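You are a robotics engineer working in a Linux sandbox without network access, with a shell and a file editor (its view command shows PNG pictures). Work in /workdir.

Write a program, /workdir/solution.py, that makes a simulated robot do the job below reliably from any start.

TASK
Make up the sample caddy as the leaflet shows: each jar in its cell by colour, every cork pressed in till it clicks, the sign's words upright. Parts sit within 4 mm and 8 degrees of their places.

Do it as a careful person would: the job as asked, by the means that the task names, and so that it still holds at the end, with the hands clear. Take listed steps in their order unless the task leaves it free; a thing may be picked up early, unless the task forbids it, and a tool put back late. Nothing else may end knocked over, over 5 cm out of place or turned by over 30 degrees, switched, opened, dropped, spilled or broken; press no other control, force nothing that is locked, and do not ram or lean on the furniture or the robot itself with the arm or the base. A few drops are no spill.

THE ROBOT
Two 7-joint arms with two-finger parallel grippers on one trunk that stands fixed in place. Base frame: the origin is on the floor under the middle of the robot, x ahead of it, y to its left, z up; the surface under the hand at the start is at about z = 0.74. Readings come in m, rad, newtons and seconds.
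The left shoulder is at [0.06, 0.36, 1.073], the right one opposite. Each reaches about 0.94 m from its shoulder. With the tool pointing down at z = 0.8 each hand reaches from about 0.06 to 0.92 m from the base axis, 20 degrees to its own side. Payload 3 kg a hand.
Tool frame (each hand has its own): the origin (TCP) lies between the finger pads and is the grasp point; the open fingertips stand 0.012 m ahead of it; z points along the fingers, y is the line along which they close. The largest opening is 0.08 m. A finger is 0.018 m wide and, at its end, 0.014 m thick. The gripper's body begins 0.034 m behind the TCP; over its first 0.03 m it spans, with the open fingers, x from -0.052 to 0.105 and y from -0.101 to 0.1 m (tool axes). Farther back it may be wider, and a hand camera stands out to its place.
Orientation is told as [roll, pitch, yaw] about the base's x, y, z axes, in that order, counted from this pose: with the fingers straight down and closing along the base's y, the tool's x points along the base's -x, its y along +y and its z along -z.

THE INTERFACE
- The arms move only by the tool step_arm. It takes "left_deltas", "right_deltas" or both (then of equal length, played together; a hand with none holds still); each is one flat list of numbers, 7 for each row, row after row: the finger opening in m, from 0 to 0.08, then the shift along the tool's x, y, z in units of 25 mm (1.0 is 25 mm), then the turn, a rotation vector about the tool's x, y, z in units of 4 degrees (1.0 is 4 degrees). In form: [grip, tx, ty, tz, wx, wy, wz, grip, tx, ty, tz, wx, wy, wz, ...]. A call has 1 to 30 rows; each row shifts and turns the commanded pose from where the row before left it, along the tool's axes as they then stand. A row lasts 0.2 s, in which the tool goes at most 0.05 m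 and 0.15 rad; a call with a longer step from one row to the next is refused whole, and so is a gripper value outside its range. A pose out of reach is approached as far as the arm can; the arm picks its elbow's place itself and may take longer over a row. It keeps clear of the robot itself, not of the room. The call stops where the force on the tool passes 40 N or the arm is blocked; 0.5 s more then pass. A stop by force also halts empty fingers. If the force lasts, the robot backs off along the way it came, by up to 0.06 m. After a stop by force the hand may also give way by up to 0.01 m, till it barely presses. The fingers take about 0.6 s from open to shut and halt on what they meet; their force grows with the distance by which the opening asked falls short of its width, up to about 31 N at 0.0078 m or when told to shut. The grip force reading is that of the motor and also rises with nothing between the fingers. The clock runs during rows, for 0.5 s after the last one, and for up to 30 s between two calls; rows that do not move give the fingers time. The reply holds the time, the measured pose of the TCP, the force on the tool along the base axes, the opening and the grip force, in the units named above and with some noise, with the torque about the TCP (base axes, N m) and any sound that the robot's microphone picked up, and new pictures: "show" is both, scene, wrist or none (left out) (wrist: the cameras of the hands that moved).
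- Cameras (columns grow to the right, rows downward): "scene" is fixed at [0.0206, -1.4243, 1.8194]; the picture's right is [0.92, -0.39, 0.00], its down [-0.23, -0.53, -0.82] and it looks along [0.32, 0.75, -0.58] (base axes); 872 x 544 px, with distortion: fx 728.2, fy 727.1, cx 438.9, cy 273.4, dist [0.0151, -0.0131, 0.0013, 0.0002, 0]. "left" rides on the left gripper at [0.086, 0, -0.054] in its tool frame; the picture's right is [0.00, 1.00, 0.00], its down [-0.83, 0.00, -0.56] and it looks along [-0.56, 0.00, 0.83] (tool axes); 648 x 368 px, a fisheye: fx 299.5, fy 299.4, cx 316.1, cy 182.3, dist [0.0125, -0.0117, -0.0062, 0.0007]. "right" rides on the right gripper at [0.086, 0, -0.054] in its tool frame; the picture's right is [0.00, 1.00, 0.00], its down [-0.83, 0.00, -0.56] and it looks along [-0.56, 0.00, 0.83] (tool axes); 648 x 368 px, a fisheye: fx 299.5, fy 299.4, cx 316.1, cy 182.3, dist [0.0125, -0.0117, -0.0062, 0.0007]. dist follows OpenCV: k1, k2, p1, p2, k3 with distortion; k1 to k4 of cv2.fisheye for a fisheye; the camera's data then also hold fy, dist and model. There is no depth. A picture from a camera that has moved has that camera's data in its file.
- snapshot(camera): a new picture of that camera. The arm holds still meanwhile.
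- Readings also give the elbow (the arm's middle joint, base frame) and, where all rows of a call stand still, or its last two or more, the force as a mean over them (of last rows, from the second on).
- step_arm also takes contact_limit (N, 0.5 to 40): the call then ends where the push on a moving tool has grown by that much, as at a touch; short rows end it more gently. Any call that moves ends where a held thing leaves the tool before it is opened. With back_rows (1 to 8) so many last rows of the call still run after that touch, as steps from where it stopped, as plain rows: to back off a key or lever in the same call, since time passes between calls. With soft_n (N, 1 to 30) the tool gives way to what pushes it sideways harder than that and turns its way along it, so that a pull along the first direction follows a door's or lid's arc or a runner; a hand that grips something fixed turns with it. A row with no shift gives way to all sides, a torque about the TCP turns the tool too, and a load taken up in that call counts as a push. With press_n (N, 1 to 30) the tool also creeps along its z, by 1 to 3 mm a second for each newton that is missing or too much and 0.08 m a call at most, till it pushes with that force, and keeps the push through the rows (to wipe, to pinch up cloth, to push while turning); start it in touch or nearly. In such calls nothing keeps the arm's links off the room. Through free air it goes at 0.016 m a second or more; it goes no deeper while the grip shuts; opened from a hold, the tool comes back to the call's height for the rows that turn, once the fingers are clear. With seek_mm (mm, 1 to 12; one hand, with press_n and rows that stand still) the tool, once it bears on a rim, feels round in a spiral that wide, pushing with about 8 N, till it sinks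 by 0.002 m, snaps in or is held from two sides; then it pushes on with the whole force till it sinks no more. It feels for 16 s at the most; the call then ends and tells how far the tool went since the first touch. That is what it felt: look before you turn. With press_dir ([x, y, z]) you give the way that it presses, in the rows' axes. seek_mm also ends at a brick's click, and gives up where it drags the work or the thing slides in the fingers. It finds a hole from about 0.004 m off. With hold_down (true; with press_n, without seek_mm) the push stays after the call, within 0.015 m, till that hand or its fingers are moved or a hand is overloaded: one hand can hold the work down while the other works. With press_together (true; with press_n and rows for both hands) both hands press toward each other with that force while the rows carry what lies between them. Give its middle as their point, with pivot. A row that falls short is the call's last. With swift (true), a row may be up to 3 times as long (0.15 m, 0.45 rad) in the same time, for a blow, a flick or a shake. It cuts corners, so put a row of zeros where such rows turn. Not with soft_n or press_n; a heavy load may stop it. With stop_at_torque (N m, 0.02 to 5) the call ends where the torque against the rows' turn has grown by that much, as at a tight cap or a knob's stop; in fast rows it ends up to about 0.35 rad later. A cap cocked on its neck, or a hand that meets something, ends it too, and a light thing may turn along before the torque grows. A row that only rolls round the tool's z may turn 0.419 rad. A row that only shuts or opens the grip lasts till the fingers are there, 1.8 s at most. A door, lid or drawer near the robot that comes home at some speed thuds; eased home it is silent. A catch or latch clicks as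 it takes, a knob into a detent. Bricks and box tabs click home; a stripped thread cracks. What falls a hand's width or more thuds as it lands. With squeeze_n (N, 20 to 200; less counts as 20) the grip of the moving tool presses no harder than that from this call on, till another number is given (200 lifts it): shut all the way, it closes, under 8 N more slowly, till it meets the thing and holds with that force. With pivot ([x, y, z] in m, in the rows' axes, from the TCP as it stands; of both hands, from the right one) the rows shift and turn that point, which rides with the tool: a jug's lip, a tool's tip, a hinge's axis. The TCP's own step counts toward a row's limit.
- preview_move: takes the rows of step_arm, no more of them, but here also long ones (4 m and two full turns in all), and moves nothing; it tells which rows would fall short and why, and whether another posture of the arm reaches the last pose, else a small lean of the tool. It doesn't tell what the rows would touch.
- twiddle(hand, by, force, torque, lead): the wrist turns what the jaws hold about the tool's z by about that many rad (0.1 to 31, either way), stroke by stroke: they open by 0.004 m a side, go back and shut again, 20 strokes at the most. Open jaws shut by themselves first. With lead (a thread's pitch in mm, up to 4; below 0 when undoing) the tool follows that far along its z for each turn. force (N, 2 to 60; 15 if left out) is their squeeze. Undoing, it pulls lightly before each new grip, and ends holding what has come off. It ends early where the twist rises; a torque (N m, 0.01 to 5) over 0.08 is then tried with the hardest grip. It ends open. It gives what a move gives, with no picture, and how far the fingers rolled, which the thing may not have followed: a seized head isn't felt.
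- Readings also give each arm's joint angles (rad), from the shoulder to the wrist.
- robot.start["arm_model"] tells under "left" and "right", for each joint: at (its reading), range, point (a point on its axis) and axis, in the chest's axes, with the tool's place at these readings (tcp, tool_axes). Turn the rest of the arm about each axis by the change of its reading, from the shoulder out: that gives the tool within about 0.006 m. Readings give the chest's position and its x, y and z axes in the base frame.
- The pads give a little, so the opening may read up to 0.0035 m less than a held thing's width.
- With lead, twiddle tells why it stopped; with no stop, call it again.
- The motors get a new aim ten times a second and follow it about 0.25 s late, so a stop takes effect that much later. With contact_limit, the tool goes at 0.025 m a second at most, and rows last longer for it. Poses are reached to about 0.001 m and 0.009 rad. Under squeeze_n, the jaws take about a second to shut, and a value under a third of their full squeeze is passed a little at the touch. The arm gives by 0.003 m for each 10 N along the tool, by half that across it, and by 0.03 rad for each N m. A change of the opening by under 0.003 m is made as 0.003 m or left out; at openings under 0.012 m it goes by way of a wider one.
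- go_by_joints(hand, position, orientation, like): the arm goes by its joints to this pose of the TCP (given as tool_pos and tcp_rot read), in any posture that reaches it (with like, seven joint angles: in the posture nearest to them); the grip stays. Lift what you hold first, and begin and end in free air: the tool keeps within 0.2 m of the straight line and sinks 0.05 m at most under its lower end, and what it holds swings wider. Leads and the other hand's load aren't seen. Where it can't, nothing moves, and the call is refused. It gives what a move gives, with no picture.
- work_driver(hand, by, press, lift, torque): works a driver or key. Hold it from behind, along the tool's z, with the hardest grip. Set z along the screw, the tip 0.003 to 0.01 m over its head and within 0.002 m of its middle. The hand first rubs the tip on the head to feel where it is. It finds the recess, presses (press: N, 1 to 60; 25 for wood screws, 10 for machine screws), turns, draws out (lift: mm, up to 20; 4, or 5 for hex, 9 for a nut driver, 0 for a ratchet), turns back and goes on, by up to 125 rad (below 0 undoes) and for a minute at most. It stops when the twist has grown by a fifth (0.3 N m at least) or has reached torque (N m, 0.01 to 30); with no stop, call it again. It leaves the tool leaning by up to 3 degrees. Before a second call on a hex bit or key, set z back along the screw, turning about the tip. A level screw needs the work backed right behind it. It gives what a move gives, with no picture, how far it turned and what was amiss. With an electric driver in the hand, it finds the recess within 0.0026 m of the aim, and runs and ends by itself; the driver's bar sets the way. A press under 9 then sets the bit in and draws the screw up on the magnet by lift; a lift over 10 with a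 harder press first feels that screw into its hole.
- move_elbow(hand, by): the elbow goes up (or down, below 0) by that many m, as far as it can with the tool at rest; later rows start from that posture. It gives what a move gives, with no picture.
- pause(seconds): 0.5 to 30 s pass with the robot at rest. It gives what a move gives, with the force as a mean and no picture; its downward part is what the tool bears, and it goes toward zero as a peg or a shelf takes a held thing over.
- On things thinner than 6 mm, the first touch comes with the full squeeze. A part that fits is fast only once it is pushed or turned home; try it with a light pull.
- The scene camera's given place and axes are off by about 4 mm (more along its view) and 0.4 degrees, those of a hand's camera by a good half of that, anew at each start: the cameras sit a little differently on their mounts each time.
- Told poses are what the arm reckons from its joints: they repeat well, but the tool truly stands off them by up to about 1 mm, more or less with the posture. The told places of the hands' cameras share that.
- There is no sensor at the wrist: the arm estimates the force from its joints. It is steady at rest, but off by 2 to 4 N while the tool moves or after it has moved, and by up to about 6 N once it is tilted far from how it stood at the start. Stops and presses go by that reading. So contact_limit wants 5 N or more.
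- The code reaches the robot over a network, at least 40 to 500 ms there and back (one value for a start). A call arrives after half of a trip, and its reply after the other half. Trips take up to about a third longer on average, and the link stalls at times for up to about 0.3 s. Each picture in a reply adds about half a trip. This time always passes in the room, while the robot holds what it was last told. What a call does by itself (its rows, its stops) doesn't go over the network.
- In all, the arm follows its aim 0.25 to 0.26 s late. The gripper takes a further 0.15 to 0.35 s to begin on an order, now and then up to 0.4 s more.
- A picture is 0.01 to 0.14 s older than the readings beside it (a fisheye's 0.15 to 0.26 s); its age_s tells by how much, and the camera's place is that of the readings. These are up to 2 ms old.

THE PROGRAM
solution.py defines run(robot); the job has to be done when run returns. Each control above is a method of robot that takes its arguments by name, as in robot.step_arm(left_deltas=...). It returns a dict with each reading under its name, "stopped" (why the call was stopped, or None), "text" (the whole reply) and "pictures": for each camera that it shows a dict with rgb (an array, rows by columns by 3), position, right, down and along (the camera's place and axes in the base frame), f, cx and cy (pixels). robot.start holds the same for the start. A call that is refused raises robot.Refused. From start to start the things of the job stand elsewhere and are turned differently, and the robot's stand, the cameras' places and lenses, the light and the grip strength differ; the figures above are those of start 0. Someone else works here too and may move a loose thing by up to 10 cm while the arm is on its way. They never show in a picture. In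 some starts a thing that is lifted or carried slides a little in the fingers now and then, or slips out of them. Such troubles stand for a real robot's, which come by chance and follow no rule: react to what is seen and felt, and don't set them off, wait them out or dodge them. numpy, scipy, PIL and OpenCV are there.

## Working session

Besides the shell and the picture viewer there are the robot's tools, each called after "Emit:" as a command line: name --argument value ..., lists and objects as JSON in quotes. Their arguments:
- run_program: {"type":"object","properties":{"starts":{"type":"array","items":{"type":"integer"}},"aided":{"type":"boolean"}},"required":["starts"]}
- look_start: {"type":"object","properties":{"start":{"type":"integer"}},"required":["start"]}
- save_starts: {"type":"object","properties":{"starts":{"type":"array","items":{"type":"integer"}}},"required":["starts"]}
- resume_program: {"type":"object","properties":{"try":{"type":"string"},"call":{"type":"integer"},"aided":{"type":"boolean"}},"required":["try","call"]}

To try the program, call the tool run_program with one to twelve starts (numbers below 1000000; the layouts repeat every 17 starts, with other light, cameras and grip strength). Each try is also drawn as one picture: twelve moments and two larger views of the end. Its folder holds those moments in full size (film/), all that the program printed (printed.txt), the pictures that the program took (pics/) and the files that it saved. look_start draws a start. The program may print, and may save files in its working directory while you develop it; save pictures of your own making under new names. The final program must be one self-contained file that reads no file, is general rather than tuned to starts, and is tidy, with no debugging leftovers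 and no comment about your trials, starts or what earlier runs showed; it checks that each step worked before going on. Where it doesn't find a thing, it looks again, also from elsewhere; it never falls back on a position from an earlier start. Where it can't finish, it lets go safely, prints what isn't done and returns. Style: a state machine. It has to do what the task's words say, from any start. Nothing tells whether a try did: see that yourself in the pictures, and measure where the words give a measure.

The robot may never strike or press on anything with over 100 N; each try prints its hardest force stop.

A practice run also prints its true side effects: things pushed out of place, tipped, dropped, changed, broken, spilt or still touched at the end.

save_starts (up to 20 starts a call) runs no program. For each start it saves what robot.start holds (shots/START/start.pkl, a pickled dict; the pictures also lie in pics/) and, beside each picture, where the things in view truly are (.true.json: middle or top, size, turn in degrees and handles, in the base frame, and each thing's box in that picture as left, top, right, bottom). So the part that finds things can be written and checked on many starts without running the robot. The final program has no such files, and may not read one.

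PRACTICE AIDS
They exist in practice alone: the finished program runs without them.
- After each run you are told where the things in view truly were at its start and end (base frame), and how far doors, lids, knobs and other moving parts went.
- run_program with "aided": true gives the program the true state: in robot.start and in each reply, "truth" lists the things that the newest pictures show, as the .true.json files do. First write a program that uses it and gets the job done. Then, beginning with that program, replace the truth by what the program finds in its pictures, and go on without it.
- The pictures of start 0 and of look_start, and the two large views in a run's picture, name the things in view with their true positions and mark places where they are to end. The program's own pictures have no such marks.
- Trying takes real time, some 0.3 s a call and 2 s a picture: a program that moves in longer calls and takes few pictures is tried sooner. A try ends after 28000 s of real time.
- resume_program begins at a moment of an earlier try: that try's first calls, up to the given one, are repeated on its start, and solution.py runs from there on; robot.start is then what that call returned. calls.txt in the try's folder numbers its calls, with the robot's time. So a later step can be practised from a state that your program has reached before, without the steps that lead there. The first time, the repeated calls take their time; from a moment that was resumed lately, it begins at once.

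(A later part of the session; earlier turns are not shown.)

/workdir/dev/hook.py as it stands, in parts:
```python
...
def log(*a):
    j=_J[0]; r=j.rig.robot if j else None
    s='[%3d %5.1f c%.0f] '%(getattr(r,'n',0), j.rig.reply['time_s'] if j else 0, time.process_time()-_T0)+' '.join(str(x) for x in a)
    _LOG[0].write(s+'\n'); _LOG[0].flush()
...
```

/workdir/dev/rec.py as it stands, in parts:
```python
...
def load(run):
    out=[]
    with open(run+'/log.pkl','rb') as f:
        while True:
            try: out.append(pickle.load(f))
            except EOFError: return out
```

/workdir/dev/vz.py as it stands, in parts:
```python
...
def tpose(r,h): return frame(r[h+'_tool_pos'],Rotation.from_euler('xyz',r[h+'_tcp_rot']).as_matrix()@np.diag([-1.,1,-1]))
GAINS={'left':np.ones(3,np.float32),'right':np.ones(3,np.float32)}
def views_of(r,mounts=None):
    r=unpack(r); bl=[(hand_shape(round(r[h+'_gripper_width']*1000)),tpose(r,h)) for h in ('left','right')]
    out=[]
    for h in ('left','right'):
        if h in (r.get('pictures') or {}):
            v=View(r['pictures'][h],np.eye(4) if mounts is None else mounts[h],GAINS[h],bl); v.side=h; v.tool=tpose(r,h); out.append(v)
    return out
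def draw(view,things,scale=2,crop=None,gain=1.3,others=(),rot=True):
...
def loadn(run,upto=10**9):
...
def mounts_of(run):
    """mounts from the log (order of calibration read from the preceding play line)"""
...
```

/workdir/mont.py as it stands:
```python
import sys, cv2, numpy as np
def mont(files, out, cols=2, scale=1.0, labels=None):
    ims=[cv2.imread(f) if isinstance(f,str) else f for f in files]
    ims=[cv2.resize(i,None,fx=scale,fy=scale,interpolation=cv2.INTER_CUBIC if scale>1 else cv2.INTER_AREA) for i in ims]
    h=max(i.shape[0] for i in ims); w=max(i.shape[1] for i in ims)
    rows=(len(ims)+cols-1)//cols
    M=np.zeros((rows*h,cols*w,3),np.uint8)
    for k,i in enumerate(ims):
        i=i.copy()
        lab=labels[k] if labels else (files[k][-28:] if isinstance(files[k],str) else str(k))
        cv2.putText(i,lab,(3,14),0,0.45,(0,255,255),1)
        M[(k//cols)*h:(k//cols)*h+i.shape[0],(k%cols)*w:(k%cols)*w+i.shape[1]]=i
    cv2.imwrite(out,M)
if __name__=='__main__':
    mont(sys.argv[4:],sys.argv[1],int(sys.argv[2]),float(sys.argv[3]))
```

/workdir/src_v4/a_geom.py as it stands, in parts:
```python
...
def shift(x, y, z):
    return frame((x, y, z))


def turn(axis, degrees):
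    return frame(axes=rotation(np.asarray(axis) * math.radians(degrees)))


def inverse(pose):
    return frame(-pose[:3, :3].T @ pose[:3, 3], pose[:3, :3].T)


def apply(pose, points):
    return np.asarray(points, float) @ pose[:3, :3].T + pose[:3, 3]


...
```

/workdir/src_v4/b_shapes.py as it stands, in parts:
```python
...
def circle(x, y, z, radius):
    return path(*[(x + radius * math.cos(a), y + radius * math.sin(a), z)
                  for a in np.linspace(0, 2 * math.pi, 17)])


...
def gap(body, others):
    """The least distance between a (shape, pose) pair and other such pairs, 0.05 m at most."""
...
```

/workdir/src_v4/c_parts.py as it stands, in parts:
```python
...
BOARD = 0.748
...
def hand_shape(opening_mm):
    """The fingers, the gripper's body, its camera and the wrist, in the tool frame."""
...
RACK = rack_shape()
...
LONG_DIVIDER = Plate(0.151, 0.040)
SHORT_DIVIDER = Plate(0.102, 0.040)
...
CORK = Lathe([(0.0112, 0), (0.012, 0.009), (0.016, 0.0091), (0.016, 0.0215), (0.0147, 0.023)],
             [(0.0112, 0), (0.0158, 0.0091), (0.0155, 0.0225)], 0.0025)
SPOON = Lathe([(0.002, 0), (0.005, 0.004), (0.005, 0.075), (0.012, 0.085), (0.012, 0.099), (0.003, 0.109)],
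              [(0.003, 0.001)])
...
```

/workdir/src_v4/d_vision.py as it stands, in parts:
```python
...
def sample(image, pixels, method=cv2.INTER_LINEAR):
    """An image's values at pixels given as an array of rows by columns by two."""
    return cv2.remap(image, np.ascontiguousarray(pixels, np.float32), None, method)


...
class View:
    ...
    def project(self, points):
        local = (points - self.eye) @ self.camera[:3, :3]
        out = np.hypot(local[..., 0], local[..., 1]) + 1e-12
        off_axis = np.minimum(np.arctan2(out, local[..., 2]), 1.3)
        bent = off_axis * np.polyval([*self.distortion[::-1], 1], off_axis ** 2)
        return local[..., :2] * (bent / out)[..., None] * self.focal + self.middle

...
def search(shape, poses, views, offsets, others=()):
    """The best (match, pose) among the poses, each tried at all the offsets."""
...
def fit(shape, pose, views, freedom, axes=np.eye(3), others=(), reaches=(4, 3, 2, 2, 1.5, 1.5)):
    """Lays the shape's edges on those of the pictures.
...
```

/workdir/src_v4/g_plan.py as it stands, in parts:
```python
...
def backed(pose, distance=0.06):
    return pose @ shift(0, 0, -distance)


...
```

```bash
cd /workdir; for d in runs/01[345]_start*; do grep -H -B4 "has slipped out" $d/log.txt | grep -v "settle\|round\|see_" | tail -n 8 | cut -c1-175 | sed 's/runs\///; s/.log.txt//' ; done | head -70; cat > dev/t43.py <<'EOF'
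exec(open('/workdir/dev/vz.py').read())
L=loadn('015_start51',346)
for n in (341,342,343,344,345):
    r=L[n][2]; print(n,r['time_s'],r['left_gripper_width'],r['left_grip_force'],r['left_ft_force'],r['left_tool_pos'],[l for l in r['text'].split('\n') if 'stopped' in l or 'heard' in l],[ (t['centre'],t['tilt']) for t in r.get('truth',[]) if 'sign' in t['name']])
print([ (round(L[n][2]['time_s']),L[n][2]['left_gripper_width']) for n in range(200,344,12)])
EOF
python3 dev/t43.py
```

```text
014_start44-[130 296.4 c11]   play l 1   [580.4 274.0 835.7] err [0.5 -0.3 -0.8] [-0.20 -0.20 -0.32] w 59.2 F [0.3, 0.2, 0.1] j3 -0.4 
014_start44-[131 298.3 c11]   play l 4  {'contact_limit': 9} [580.7 273.8 805.2] err [0.8 -0.5 -1.3] [-0.20 -0.20 -0.32] w 59.2 F [-0.6, 0.2, 0.6] j3 -0.4 
014_start44-[132 300.1 c11]   play l 1   [581.2 273.5 807.4] err [1.3 -0.8 0.9] [-0.53 0.20 -0.26] w 30.8 F [-2.2, 0.3, 4.5] j3 -0.4 
014_start44-[132 300.1 c11] == insert green jar
014_start44:[133 302.0 c11] TROUBLE the green jar has slipped out of the fingers
014_start45-[242 593.2 c18] == insert orange jar
014_start45:[243 594.8 c18] TROUBLE the orange jar has slipped out of the fingers
--
014_start45-[326 816.3 c24]   play l 1   [792.5 179.4 835.9] err [-0.2 -0.9 -0.6] [0.24 0.24 0.02] w 59.0 F [0.1, 0.1, -1.5] j3 0.1 
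014_start45-[327 818.2 c24]   play l 4  {'contact_limit': 9} [792.5 179.4 806.3] err [-0.2 -0.9 -0.2] [0.00 -0.16 0.02] w 59.0 F [0.1, -1.2, 1.0] j3 0.1 
014_start45-[328 819.8 c24]   play l 1   [793.0 179.6 807.7] err [0.3 -0.7 1.2] [0.12 -0.12 0.02] w 30.2 F [1.2, -1.3, 0.8] j3 0.1 
014_start45-[328 819.8 c24] == insert purple jar
014_start45:[329 821.7 c24] TROUBLE the purple jar has slipped out of the fingers
014_start46-[238 569.8 c26]   play r 2   [782.3 -439.4 791.4] err [0.5 0.1 -0.1] [0.03 -0.11 0.41] w 47.9 F [-1.4, 0.4, -2.0] j3 0.1 
014_start46-[239 571.7 c26]   play r 4  {'contact_limit': 9} [782.5 -439.2 761.5] err [0.7 0.3 0.0] [0.03 -0.11 0.41] w 47.9 F [-1.1, 0.4, -1.1] j3 0.1 
014_start46-[240 573.6 c26]   play r 1   [782.4 -439.3 761.4] err [0.6 0.2 -0.1] [0.03 -0.11 0.41] w 30.2 F [-1.1, 0.3, -1.3] j3 0.1 
014_start46-[240 573.6 c26] == insert cork of the yellow jar
014_start46:[241 576.9 c26] TROUBLE the cork of the yellow jar has slipped out of the fingers
015_start51-[342 757.9 c77]   play r 17 L  [741.4 -539.4 966.5] err [0.0 0.7 0.3] [-0.23 -0.00 0.23] w 32.2 F [0.3, 0.2, 1.8] j3 -0.1 
015_start51-[343 761.8 c78]   play r 15 L  [746.3 -539.9 902.8] err [-0.0 0.8 0.8] [-0.40 -0.01 0.14] w 32.2 F [0.3, -0.5, 1.3] j3 0.2 
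015_start51:[344 763.1 c78] TROUBLE the sign has slipped out of the fingers
015_start57-[372 819.6 c26]   play l 1   [449.1 269.1 828.6] err [0.3 -0.4 0.1] [-0.01 0.16 -0.11] w 58.0 F [0.9, -0.3, -0.8] j3 0.0 
015_start57-[373 821.4 c26]   play l 4  {'contact_limit': 9} [449.4 268.6 798.4] err [0.6 -0.9 -0.1] [-0.01 0.16 -0.11] w 58.0 F [0.8, 0.5, -0.4] j3 0.0 
015_start57-[374 823.1 c26]   play l 1   [449.3 268.9 799.9] err [0.5 -0.6 1.4] [-0.09 0.07 -0.11] w 30.2 F [-1.1, 0.3, 4.1] j3 0.0 
015_start57-[374 823.1 c26] == insert green jar
015_start57:[375 824.6 c26] TROUBLE the green jar has slipped out of the fingers
015_start60-[116 262.7 c15]   play l 4  {'contact_limit': 9} [670.5 467.2 798.5] err [0.2 0.3 0.0] [-0.25 0.06 0.07] w 58.5 F [0.6, 0.4, 1.3] j3 -0.4 
015_start60-[117 263.8 c15]   play l 1   [670.5 467.2 799.1] err [0.0 0.0 0.0] [0.00 0.00 0.00] w 31.4 F [0.5, 1.3, 0.9] j3 -0.4 
015_start60-[117 263.8 c15]     TEXT ['stopped in row 1 (left hand): the force on the tool passed its limit at 40 N (the readings are from after the ']
015_start60-[117 263.8 c15] == insert red jar
015_start60:[118 268.1 c15] TROUBLE the red jar has slipped out of the fingers
341 753.0 0.0025 43.1 [-0.8, -0.2, 1.0] [0.4698, 0.3706, 1.0199] [] [([0.47, 0.37, 0.962], 30)]
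342 757.9 0.0025 43.2 [-0.2, 0.4, 0.6] [0.4698, 0.3706, 1.0199] [] [([0.47, 0.37, 0.962], 30)]
343 761.8 0.0025 42.6 [-0.6, 0.7, 0.3] [0.4698, 0.3705, 1.0199] [] [([0.47, 0.37, 0.962], 30)]
344 763.1 0.0 33.3 [-0.4, 0.4, 0.7] [0.4697, 0.3706, 1.0201] ['heard: thud', 'stopped in row 1 (left hand): the held thing left the tool; the commanded pose is now the measured one'] [([0.438, 0.414, 0.797], 7)]
345 763.7 0.0 33.2 [-0.6, 0.5, 0.8] [0.4697, 0.3707, 1.02] ['stopped in row 1 (left hand): the held thing left the tool; the commanded pose is now the measured one'] [([0.39, 0.386, 0.741], 90)]
[(433, 0.0025), (476, 0.0025), (497, 0.0025), (520, 0.0025), (540, 0.0025), (564, 0.0025), (582, 0.0025), (601, 0.0025), (643, 0.0025), (685, 0.0025), (718, 0.0025), (738, 0.0025)]
```

```bash
cd /workdir; cat > dev/t44.py <<'EOF'
import re,glob
rows=[]
for d in sorted(glob.glob('/workdir/runs/01[345]_start*')):
    T=open(d+'/log.txt').read().split('\n')
    out=[]
    for i,l in enumerate(T):
        if re.search(r'== insert \w+ jar$',l):
            p=[x for x in T[i-3:i] if 'play' in x]
            if len(p)<2 or 'contact_limit\': 9' not in p[-2]: continue
            g=lambda x:(float(re.search(r'\[[-\d.]+ [-\d.]+ ([\d.]+)\] err',x).group(1)),float(re.search(r'w ([\d.]+)',x).group(1)),float(re.search(r'F \[.*?, .*?, (.*?)\]',x).group(1)))
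            a,b=g(p[-2]),g(p[-1])
            slip=any('slipped' in x for x in T[i:i+3])
            m=[re.search(r'vs truth \[(.*?)\]',x) for x in T[i:i+6] if 'play' in x]
            m=[x.group(1).split()[2] for x in m if x]
            out.append('%s%.1f%+.1f w%.1f s%s'%('**' if slip else '',a[0]-800,b[0]-a[0],b[1],m[0] if m else '?'))
    print(d[14:].replace('start',''),' | '.join(out[:9]))
EOF
python3 dev/t44.py
```

```text
013_1 
013_16 
013_2 
013_3 
014_34 6.4+0.6 w30.8 s-0.5 | 7.0+0.4 w31.1 s0.4 | 6.2+0.6 w31.5 s-0.4 | 5.8+1.3 w31.1 s-0.3 | -37.6+0.1 w41.6 s1.5 | -1.2+0.4 w30.4 s-0.1 | 6.3+0.3 w31.5 s0.1
014_35 6.7+0.8 w30.9 s-0.4 | 6.8+0.6 w31.5 s-0.3 | 5.8+1.8 w30.3 s-0.3 | 6.8+1.2 w30.2 s0.1 | 7.8+0.0 w30.6 s-0.7 | 6.5+0.6 w31.7 s-0.5
014_38 -40.8+0.0 w41.9 s0.5 | -36.3-0.4 w42.0 s0.1 | -2.1+0.8 w31.5 s-0.1 | 5.9+1.2 w31.5 s0.2 | 6.3+0.5 w31.5 s0.2 | 5.7+1.6 w31.3 s-0.6 | 5.7+1.4 w31.5 s-0.1 | 6.1+1.3 w30.9 s0.1
014_40 6.4+0.3 w31.0 s0.2 | 7.1+0.1 w31.0 s0.2 | 7.8+0.1 w30.9 s0.4 | 8.3-0.5 w30.6 s-0.2 | 7.7+0.1 w31.0 s0.8
014_41 -0.6+0.2 w31.1 s-0.3 | 6.9+0.1 w31.4 s0.6 | 6.7+0.0 w30.8 s0.6 | 6.2+0.3 w30.8 s0.1 | 6.9-0.1 w30.8 s1.0 | 6.6+0.4 w30.0 s0.7
014_42 -1.1+0.7 w31.7 s-0.7 | 6.5+1.2 w30.4 s-0.2 | 6.7+1.0 w30.2 s0.2 | 7.6+0.3 w30.4 s-0.6 | 6.6+1.3 w30.2 s0.1 | 6.0+1.9 w30.4 s-0.6
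014_44 5.5+1.2 w31.5 s-0.4 | 7.3+0.4 w31.1 s-0.7 | **5.2+2.2 w30.8 s? | 1.8+0.3 w30.4 s0.0 | 6.0+0.6 w31.1 s0.7 | 6.2+0.3 w31.1 s0.7 | 7.2-0.5 w31.1 s0.3
014_45 1.2+1.5 w30.2 s4.6 | 6.1+1.4 w31.7 s0.1 | 6.7+0.2 w31.7 s-0.1 | 7.1+0.5 w30.4 s-0.1 | **6.5+0.5 w31.7 s? | **6.3+1.4 w30.2 s?
014_46 6.0+1.6 w31.1 s0.5 | 6.4+1.8 w31.1 s0.1 | 6.4+1.8 w30.5 s0.2 | 6.3+2.3 w31.1 s-0.5 | 6.5+1.8 w30.5 s-0.0 | 6.6+1.9 w31.4 s-0.6
014_47 7.2+0.2 w30.7 s0.1 | 6.2+1.1 w31.1 s0.5 | 6.0+1.1 w31.5 s0.8 | 6.7+0.4 w30.9 s0.0 | 5.8+1.7 w30.7 s-0.5 | 6.5+0.7 w31.1 s0.8
014_48 6.4+1.2 w31.5 s0.3 | 6.7+1.2 w31.7 s-0.1 | 6.9+0.6 w31.5 s-0.2 | 6.1+1.9 w31.2 s-0.5 | -1.4+1.2 w31.7 s0.0 | 6.1+1.8 w31.5 s-0.3
014_49 6.3+1.4 w31.0 s-0.6 | 6.4+0.7 w31.3 s0.4 | 6.6+0.5 w31.4 s0.2 | 6.6+0.5 w31.0 s-0.3 | 6.6+0.3 w31.3 s0.5 | 6.8+0.3 w31.2 s-0.2
015_51 6.6+0.2 w31.4 s-0.0 | 6.6+0.5 w31.4 s-0.5 | 6.7+0.4 w31.4 s-0.1 | 6.2+1.0 w31.4 s0.1 | -1.9+1.5 w30.9 s0.5 | 6.2+1.7 w30.7 s-0.7
015_52 7.0-0.2 w31.4 s-0.1 | 7.0+0.2 w31.0 s-0.4 | 6.5+0.6 w30.9 s-0.4 | 5.9+1.3 w30.4 s0.2 | 6.2+1.1 w30.1 s-0.4 | 5.4+1.4 w31.4 s0.0
015_55 -1.9+1.0 w31.4 s-0.1 | 6.2+1.1 w31.0 s0.4 | 6.4+1.1 w31.3 s0.2 | 6.7+0.2 w31.4 s0.2 | 6.8+0.7 w31.4 s-0.5 | 6.2+0.7 w31.4 s0.6
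015_56 8.0+0.0 w31.0 s-0.2 | 6.9+0.2 w31.0 s-0.2 | 7.0+0.6 w31.0 s-0.1 | 6.8+0.3 w31.0 s0.5 | 6.9+0.2 w31.6 s-0.2 | 6.1+1.4 w30.7 s-0.6
015_57 5.5+2.4 w31.3 s-0.4 | -1.7+1.6 w30.2 s4.7 | -1.3+0.5 w31.6 s-0.5 | -1.6+1.3 w31.3 s-0.1 | 6.4+1.1 w31.3 s0.0 | **-1.6+1.5 w30.2 s? | -1.3+0.9 w30.7 s-0.2 | 7.8-0.3 w31.3 s-0.2 | 6.4+1.5 w30.4 s-0.1
015_58 -1.9+1.2 w31.4 s-0.3 | 6.3+2.1 w31.1 s0.5 | 5.9+1.9 w30.3 s-0.1 | 6.3+1.8 w30.3 s-0.6 | 6.4+1.5 w30.3 s-0.1 | 6.5+1.5 w30.7 s-0.7
015_60 **-1.5+0.6 w31.4 s? | -0.2+0.1 w31.2 s0.3 | 6.4+1.1 w31.5 s-0.5 | 7.7+0.0 w31.0 s0.2 | 6.0+2.3 w30.8 s0.0 | 7.6-0.3 w31.2 s-0.5 | 6.3+1.3 w31.4 s0.0
015_61 6.1+1.2 w31.5 s-0.0 | 6.8+0.3 w31.7 s-0.0 | 7.0+0.4 w31.5 s0.1 | 6.7+1.2 w30.2 s-0.5 | 6.1+1.4 w30.4 s0.1 | 6.7+0.6 w31.7 s-0.0
015_62 -1.5+0.5 w31.3 s0.3 | 6.0+1.6 w31.3 s-0.4 | 5.8+1.6 w31.3 s-0.3 | 7.2-0.1 w30.2 s0.1 | 6.9+0.2 w31.3 s0.3 | 6.7+0.4 w30.2 s0.4
015_64 6.4+0.9 w31.0 s0.1 | 7.0+0.7 w30.4 s-0.2 | 6.9+0.4 w31.1 s-0.2 | 4.7+3.1 w30.1 s-0.2 | 6.9+0.5 w30.1 s0.5 | 5.0+2.7 w31.2 s0.1
015_65 6.7+1.1 w31.4 s0.3 | 6.1+1.8 w31.2 s0.2 | 6.4+1.7 w31.2 s0.2 | 6.0+1.7 w31.4 s-0.1 | -1.2+1.3 w31.2 s-0.5 | 6.3+2.0 w30.4 s-0.8
015_66 7.0-0.2 w31.3 s-0.1 | 7.5+0.3 w30.8 s-0.1 | 6.7+0.4 w31.4 s-0.5 | 7.2+0.3 w30.4 s-0.2 | 6.4+0.8 w31.0 s0.1 | 6.5+1.0 w31.3 s-0.6
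```

```bash
cd /workdir; awk -F'[][]' '{n=$2+0; if(n>=200 && n<=292) print}' runs/015_start64/log.txt | grep "cork 0\|see_round\|slide_rack\|way_for\|TROUBLE\|cramped" | cut -c1-150; grep "see_rack\|settle.*748" runs/015_start64/log.txt | sed -n '1p;$p' | cut -c1-120; cat > dev/t45.py <<'EOF'
exec(open('/workdir/dev/vz.py').read())
L=loadn('015_start64',305); M=mounts_of('015_start64')
ims=[]
for n in (191,291,296,297):
    v=views_of(L[n][2],M)[0]
    ims.append(draw(v,[],scale=1.2))
mont(ims,'/workdir/v/a.png',2,labels=['191','291','296','297'])
EOF
python3 dev/t45.py
```

```text
[201 471.7 c51]     cork 0.87 [532.6 16.0 739.6] tilt 0.1 yaw -0.0
[201 471.7 c51]     cork 0.48 [615.5 -299.4 756.9] tilt 61.9 yaw 140.0
[201 471.7 c51]     cork 0.31 [673.5 -287.9 756.5] tilt 62.2 yaw 140.8
[202 485.5 c51]   see_round cork of the red jar True [488.4 187.4 740.0] tilt 0.0 yaw 0.0  | vs truth [0.4 -0.6 0.5] tilt 0 yaw -175.0
[219 514.8 c53]   see_round cork of the yellow jar True [622.0 -318.3 748.0] tilt 0.0 yaw 0.0  | vs truth [-1.0 -1.3 0.5] tilt 0 yaw -49.0
[236 547.2 c54]   see_round cork of the green jar True [869.8 -368.5 740.0] tilt 0.0 yaw -0.0 
[257 582.9 c56]   see_round cork of the blue jar True [619.9 -246.8 748.0] tilt 0.0 yaw 0.0  | vs truth [-0.1 -0.8 0.5] tilt 0 yaw -17.0
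[274 613.8 c59]   see_round cork of the orange jar True [532.7 15.9 740.0] tilt 0.0 yaw 0.0  | vs truth [-0.3 -1.1 0.5] tilt 0 yaw 122.0
[291 647.0 c63] TROUBLE the cork of the purple jar is not where it was
[  4  10.9 c1]     settle 0.77 [830.3 -122.6 748.0] tilt 0.0 yaw -89.8 moved [5.3 -2.6 0.0]
[348 1101.8 c316]     settle 0.74 [833.5 -122.1 748.0] tilt 0.0 yaw -89.7 moved [0.0 -0.5 0.0]
```

View /workdir/v/a.png

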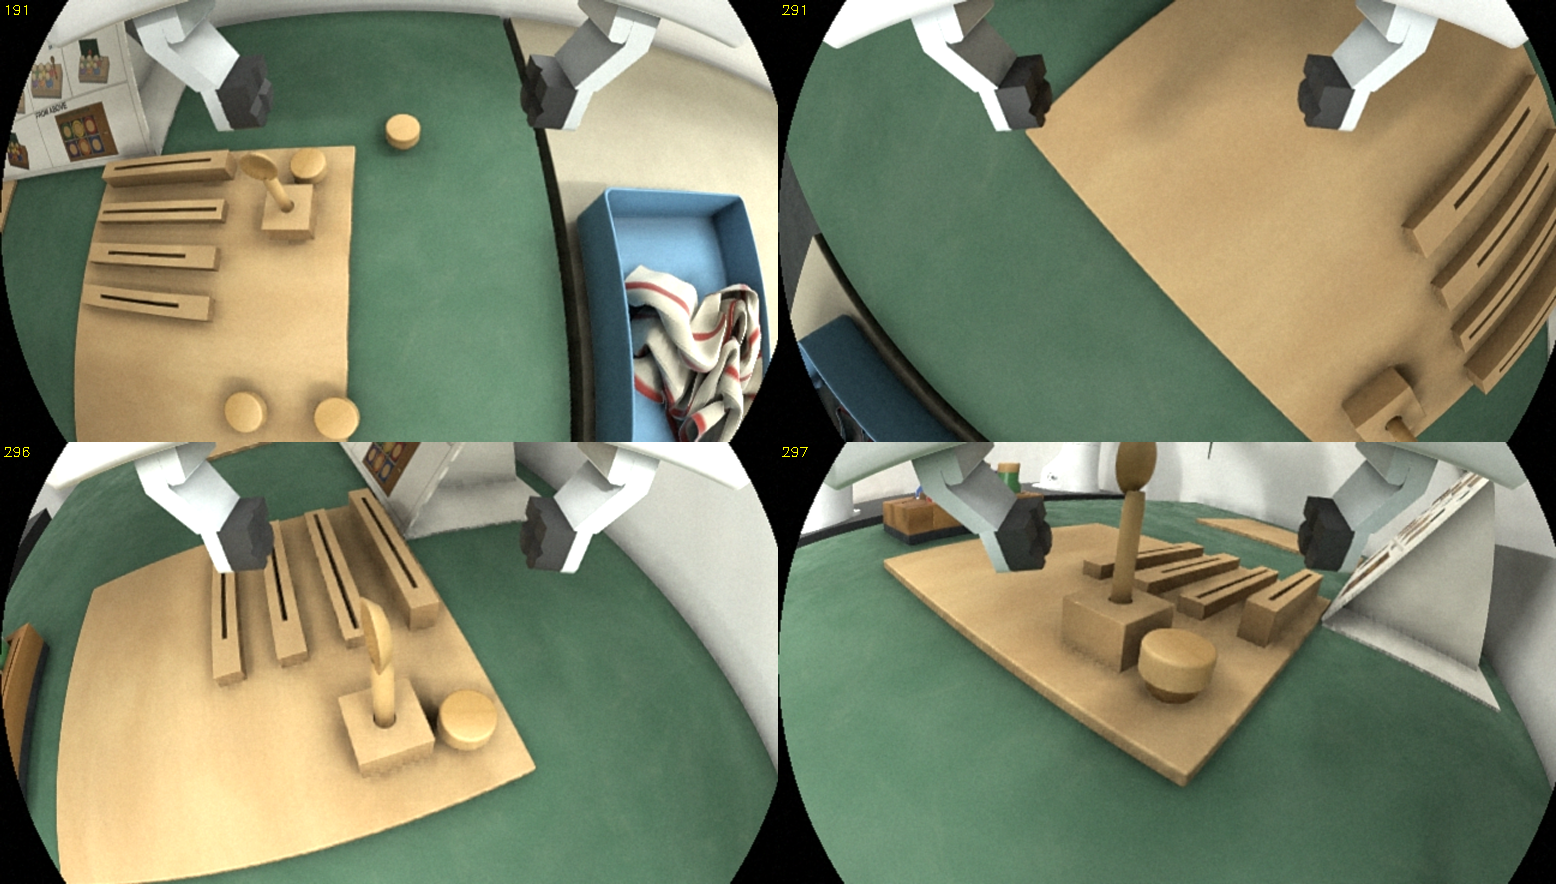

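```bash
cd /workdir; grep "settle.*748" runs/015_start64/log.txt | cut -c1-100 | tail -4; cat > dev/t45.py <<'EOF'
exec(open('/workdir/dev/vz.py').read())
L=loadn('015_start64',305); M=mounts_of('015_start64')
ims=[]
R=shift(.8335,-.1221,BOARD)@turn(Z,-89.7); C=shift(.8273,-.2835,BOARD)
for n in (296,297):
    v=views_of(L[n][2],M)[0]
    ims.append(draw(v,[(CORK,C),(RACK,R),(SPOON,R@shift(.15,-.05,0))],scale=2.4,crop=(300,260)))
mont(ims,'/workdir/v/a.png',2,labels=['296','297'])
P=tpose(L[299][2],'right'); print(P)
for nm,b in (('cork',(CORK,C)),('rack',(RACK,R)),('spoon',(SPOON,R@shift(.15,-.05,0)))):
    print(nm,[round(1000*gap((hand_shape(44),backed(P,d)),[b]),1) for d in (.01,.005,0,-.005,-.01,-.013)])
print([t for t in L[299][2]['truth'] if 'spoon' in t['name']])
EOF
python3 dev/t45.py
```

```text
[336 997.5 c256]     settle 0.70 [827.3 -284.4 748.0] tilt 0.0 yaw -0.0 moved [0.3 0.1 0.0]
[346 1084.4 c307]     settle 0.70 [827.1 -284.5 748.0] tilt 0.0 yaw -0.0 moved [-0.2 -0.1 0.0]
[347 1097.7 c316]     settle 0.80 [833.5 -121.7 748.0] tilt 0.0 yaw -89.4 moved [-0.4 0.1 0.0]
[348 1101.8 c316]     settle 0.74 [833.5 -122.1 748.0] tilt 0.0 yaw -89.7 moved [0.0 -0.5 0.0]
[[ 0.5561 -0.8259 -0.0931  0.8299]
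 [-0.7206 -0.5349  0.4411 -0.2908]
 [-0.4141 -0.1782 -0.8926  0.781 ]
 [ 0.      0.      0.      1.    ]]
cork [np.float64(10.0), np.float64(6.9), np.float64(5.6), np.float64(4.7), np.float64(4.0), np.float64(4.0)]
rack [np.float64(9.7), np.float64(5.8), np.float64(4.5), np.float64(1.5), np.float64(1.0), np.float64(-0.4)]
spoon [np.float64(13.6), np.float64(8.8), np.float64(4.7), np.float64(2.8), np.float64(0.5), np.float64(-0.8)]
[{'name': 'sample spoon', 'centre': [0.785, -0.271, 0.802], 'size': [0.025, 0.01, 0.109], 'yaw': -90.0, 'tilt': 0, 'foot_top_z': [0.748, 0.857]}]
```

View /workdir/v/a.png

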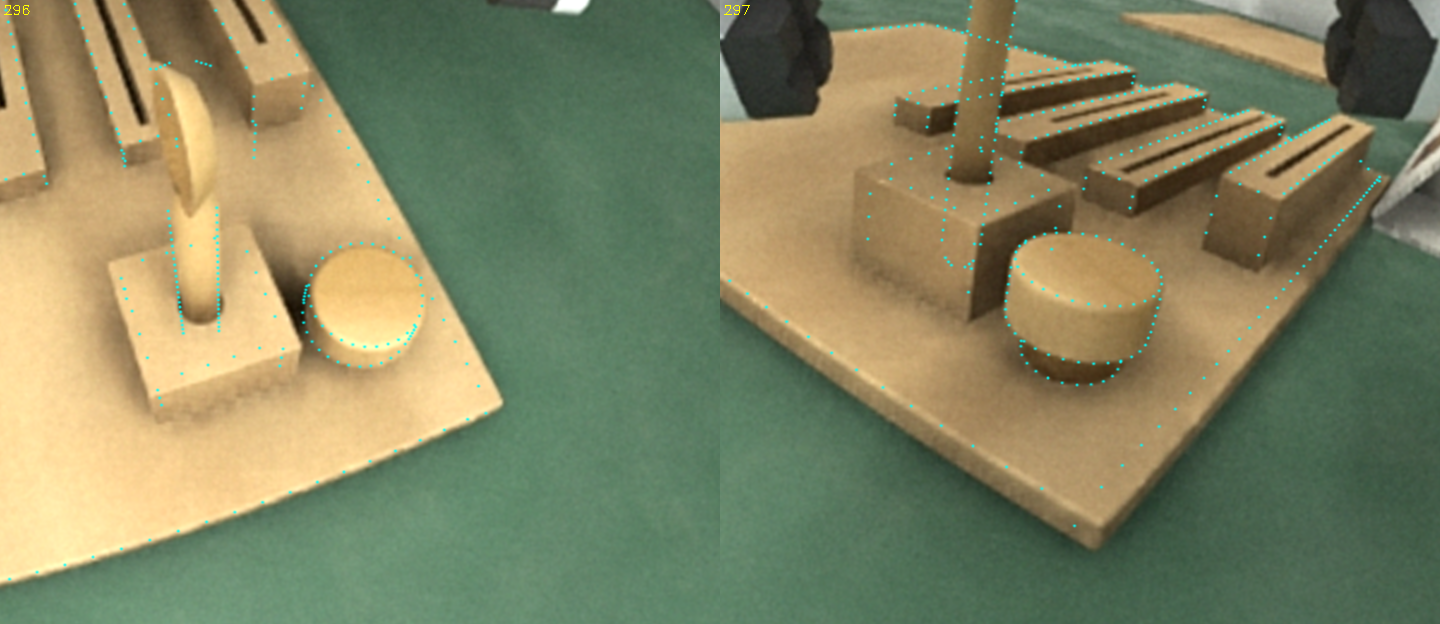

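```bash
cd /workdir; cat > dev/t46.py <<'EOF'
exec(open('/workdir/dev/vz.py').read())
def face(v,P,L,Hh,res=.00016,m=.006):
    xs=np.arange(-L/2-m,L/2+m,res); zs=np.arange(Hh+m,-m,-res)
    side=np.sign(apply(inverse(P),v.eye)[1])*.0015
    G=np.stack(np.meshgrid(xs,[side],zs,indexing='ij'),-1)[:,0].transpose(1,0,2)
    im=np.clip(sample(v.rgb[:,:,::-1].copy(),v.project(apply(P,G.reshape(-1,3)).reshape(G.shape)),cv2.INTER_CUBIC)*1.5,0,255).astype(np.uint8)
    for x in (-L/2,L/2):
        for z in (0,Hh): cv2.circle(im,(int((x+L/2+m)/res),int((Hh+m-z)/res)),2,(255,255,0),-1)
    return im
L=loadn('015_start57',140); M=mounts_of('015_start57'); ims=[]
for n,name,shape in ((38,'long divider',LONG_DIVIDER),(58,'short divider',SHORT_DIVIDER),(78,'long divider',LONG_DIVIDER)):
    v=views_of(L[n][2],M)[0]
    t=min([t for t in L[n][2]['truth'] if t['name']==name],key=lambda t:t['centre'][0]); print(t)
    P=shift(*t['centre'])@turn(Z,t['yaw'])@shift(0,0,-.02)
    P=fit(shape,P,[v],np.array([.002,.002,.002,2,2,1]))
    ims.append(face(v,P,shape.length,.04))
mont(ims,'/workdir/v/a.png',1)
EOF
python3 dev/t46.py
```

```text
{'name': 'long divider', 'centre': [0.791, -0.222, 0.768], 'size': [0.151, 0.003, 0.04], 'yaw': -90.0, 'tilt': 0, 'foot_top_z': [0.748, 0.788]}
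{'name': 'short divider', 'centre': [0.701, -0.222, 0.768], 'size': [0.102, 0.003, 0.04], 'yaw': -90.0, 'tilt': 0, 'foot_top_z': [0.748, 0.788]}
{'name': 'long divider', 'centre': [0.402, 0.035, 0.813], 'size': [0.151, 0.003, 0.04], 'yaw': -91.0, 'tilt': 4, 'foot_top_z': [0.788, 0.838]}
```

View /workdir/v/a.png

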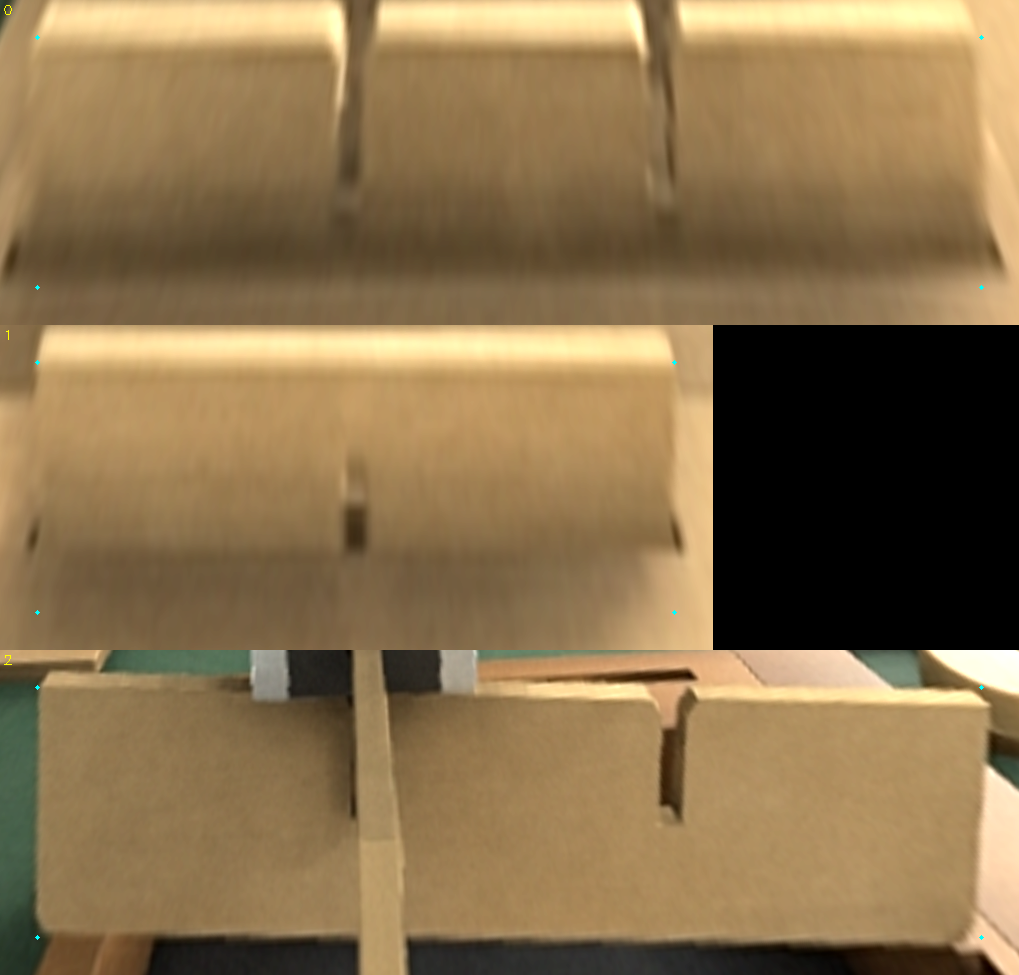

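```bash
cd /workdir; cat dev/ed.py; cat > dev/t47.py <<'EOF'
exec(open('/workdir/dev/vz.py').read())
H=pickle.load(open('/workdir/data/hov.pkl','rb'))
def tp(t,z): return shift(t['centre'][0],t['centre'][1],z)@turn(Z,t['yaw'])
ims=[];labs=[]
for h in H:
    if 'short' not in h['name'] or not h['first']: continue
    GAINS.update(h['gains']); v=[v for v in views_of(h['r'],h['M']) if v.side=='right'][0]
    im=cv2.resize(np.clip(v.rgb[:,:,::-1]*1.3,0,255).astype(np.uint8)[70:368,296:336],None,fx=1.6,fy=3,interpolation=cv2.INTER_CUBIC)
    ims.append(im); labs.append(h['run'][9:]+h['name'][0])
mont(ims[::2],'/workdir/v/a.png',24,labels=labs[::2])
EOF
python3 dev/t47.py
```

```text
def sub(f,a,b,n=1):
    f=f if f.startswith('/') else '/workdir/src/'+[x for x in __import__('os').listdir('/workdir/src') if x.startswith(f)][0]
    s=open(f).read(); assert s.count(a)>=1,(f,a); assert n==0 or s.count(a)==1,('many',f,a); open(f,'w').write(s.replace(a,b))
def between(f,a,b,new):
    f='/workdir/src/'+[x for x in __import__('os').listdir('/workdir/src') if x.startswith(f)][0]
    s=open(f).read(); i=s.index(a); k=s.index(b,i+1); open(f,'w').write(s[:i]+new+s[k:])
```

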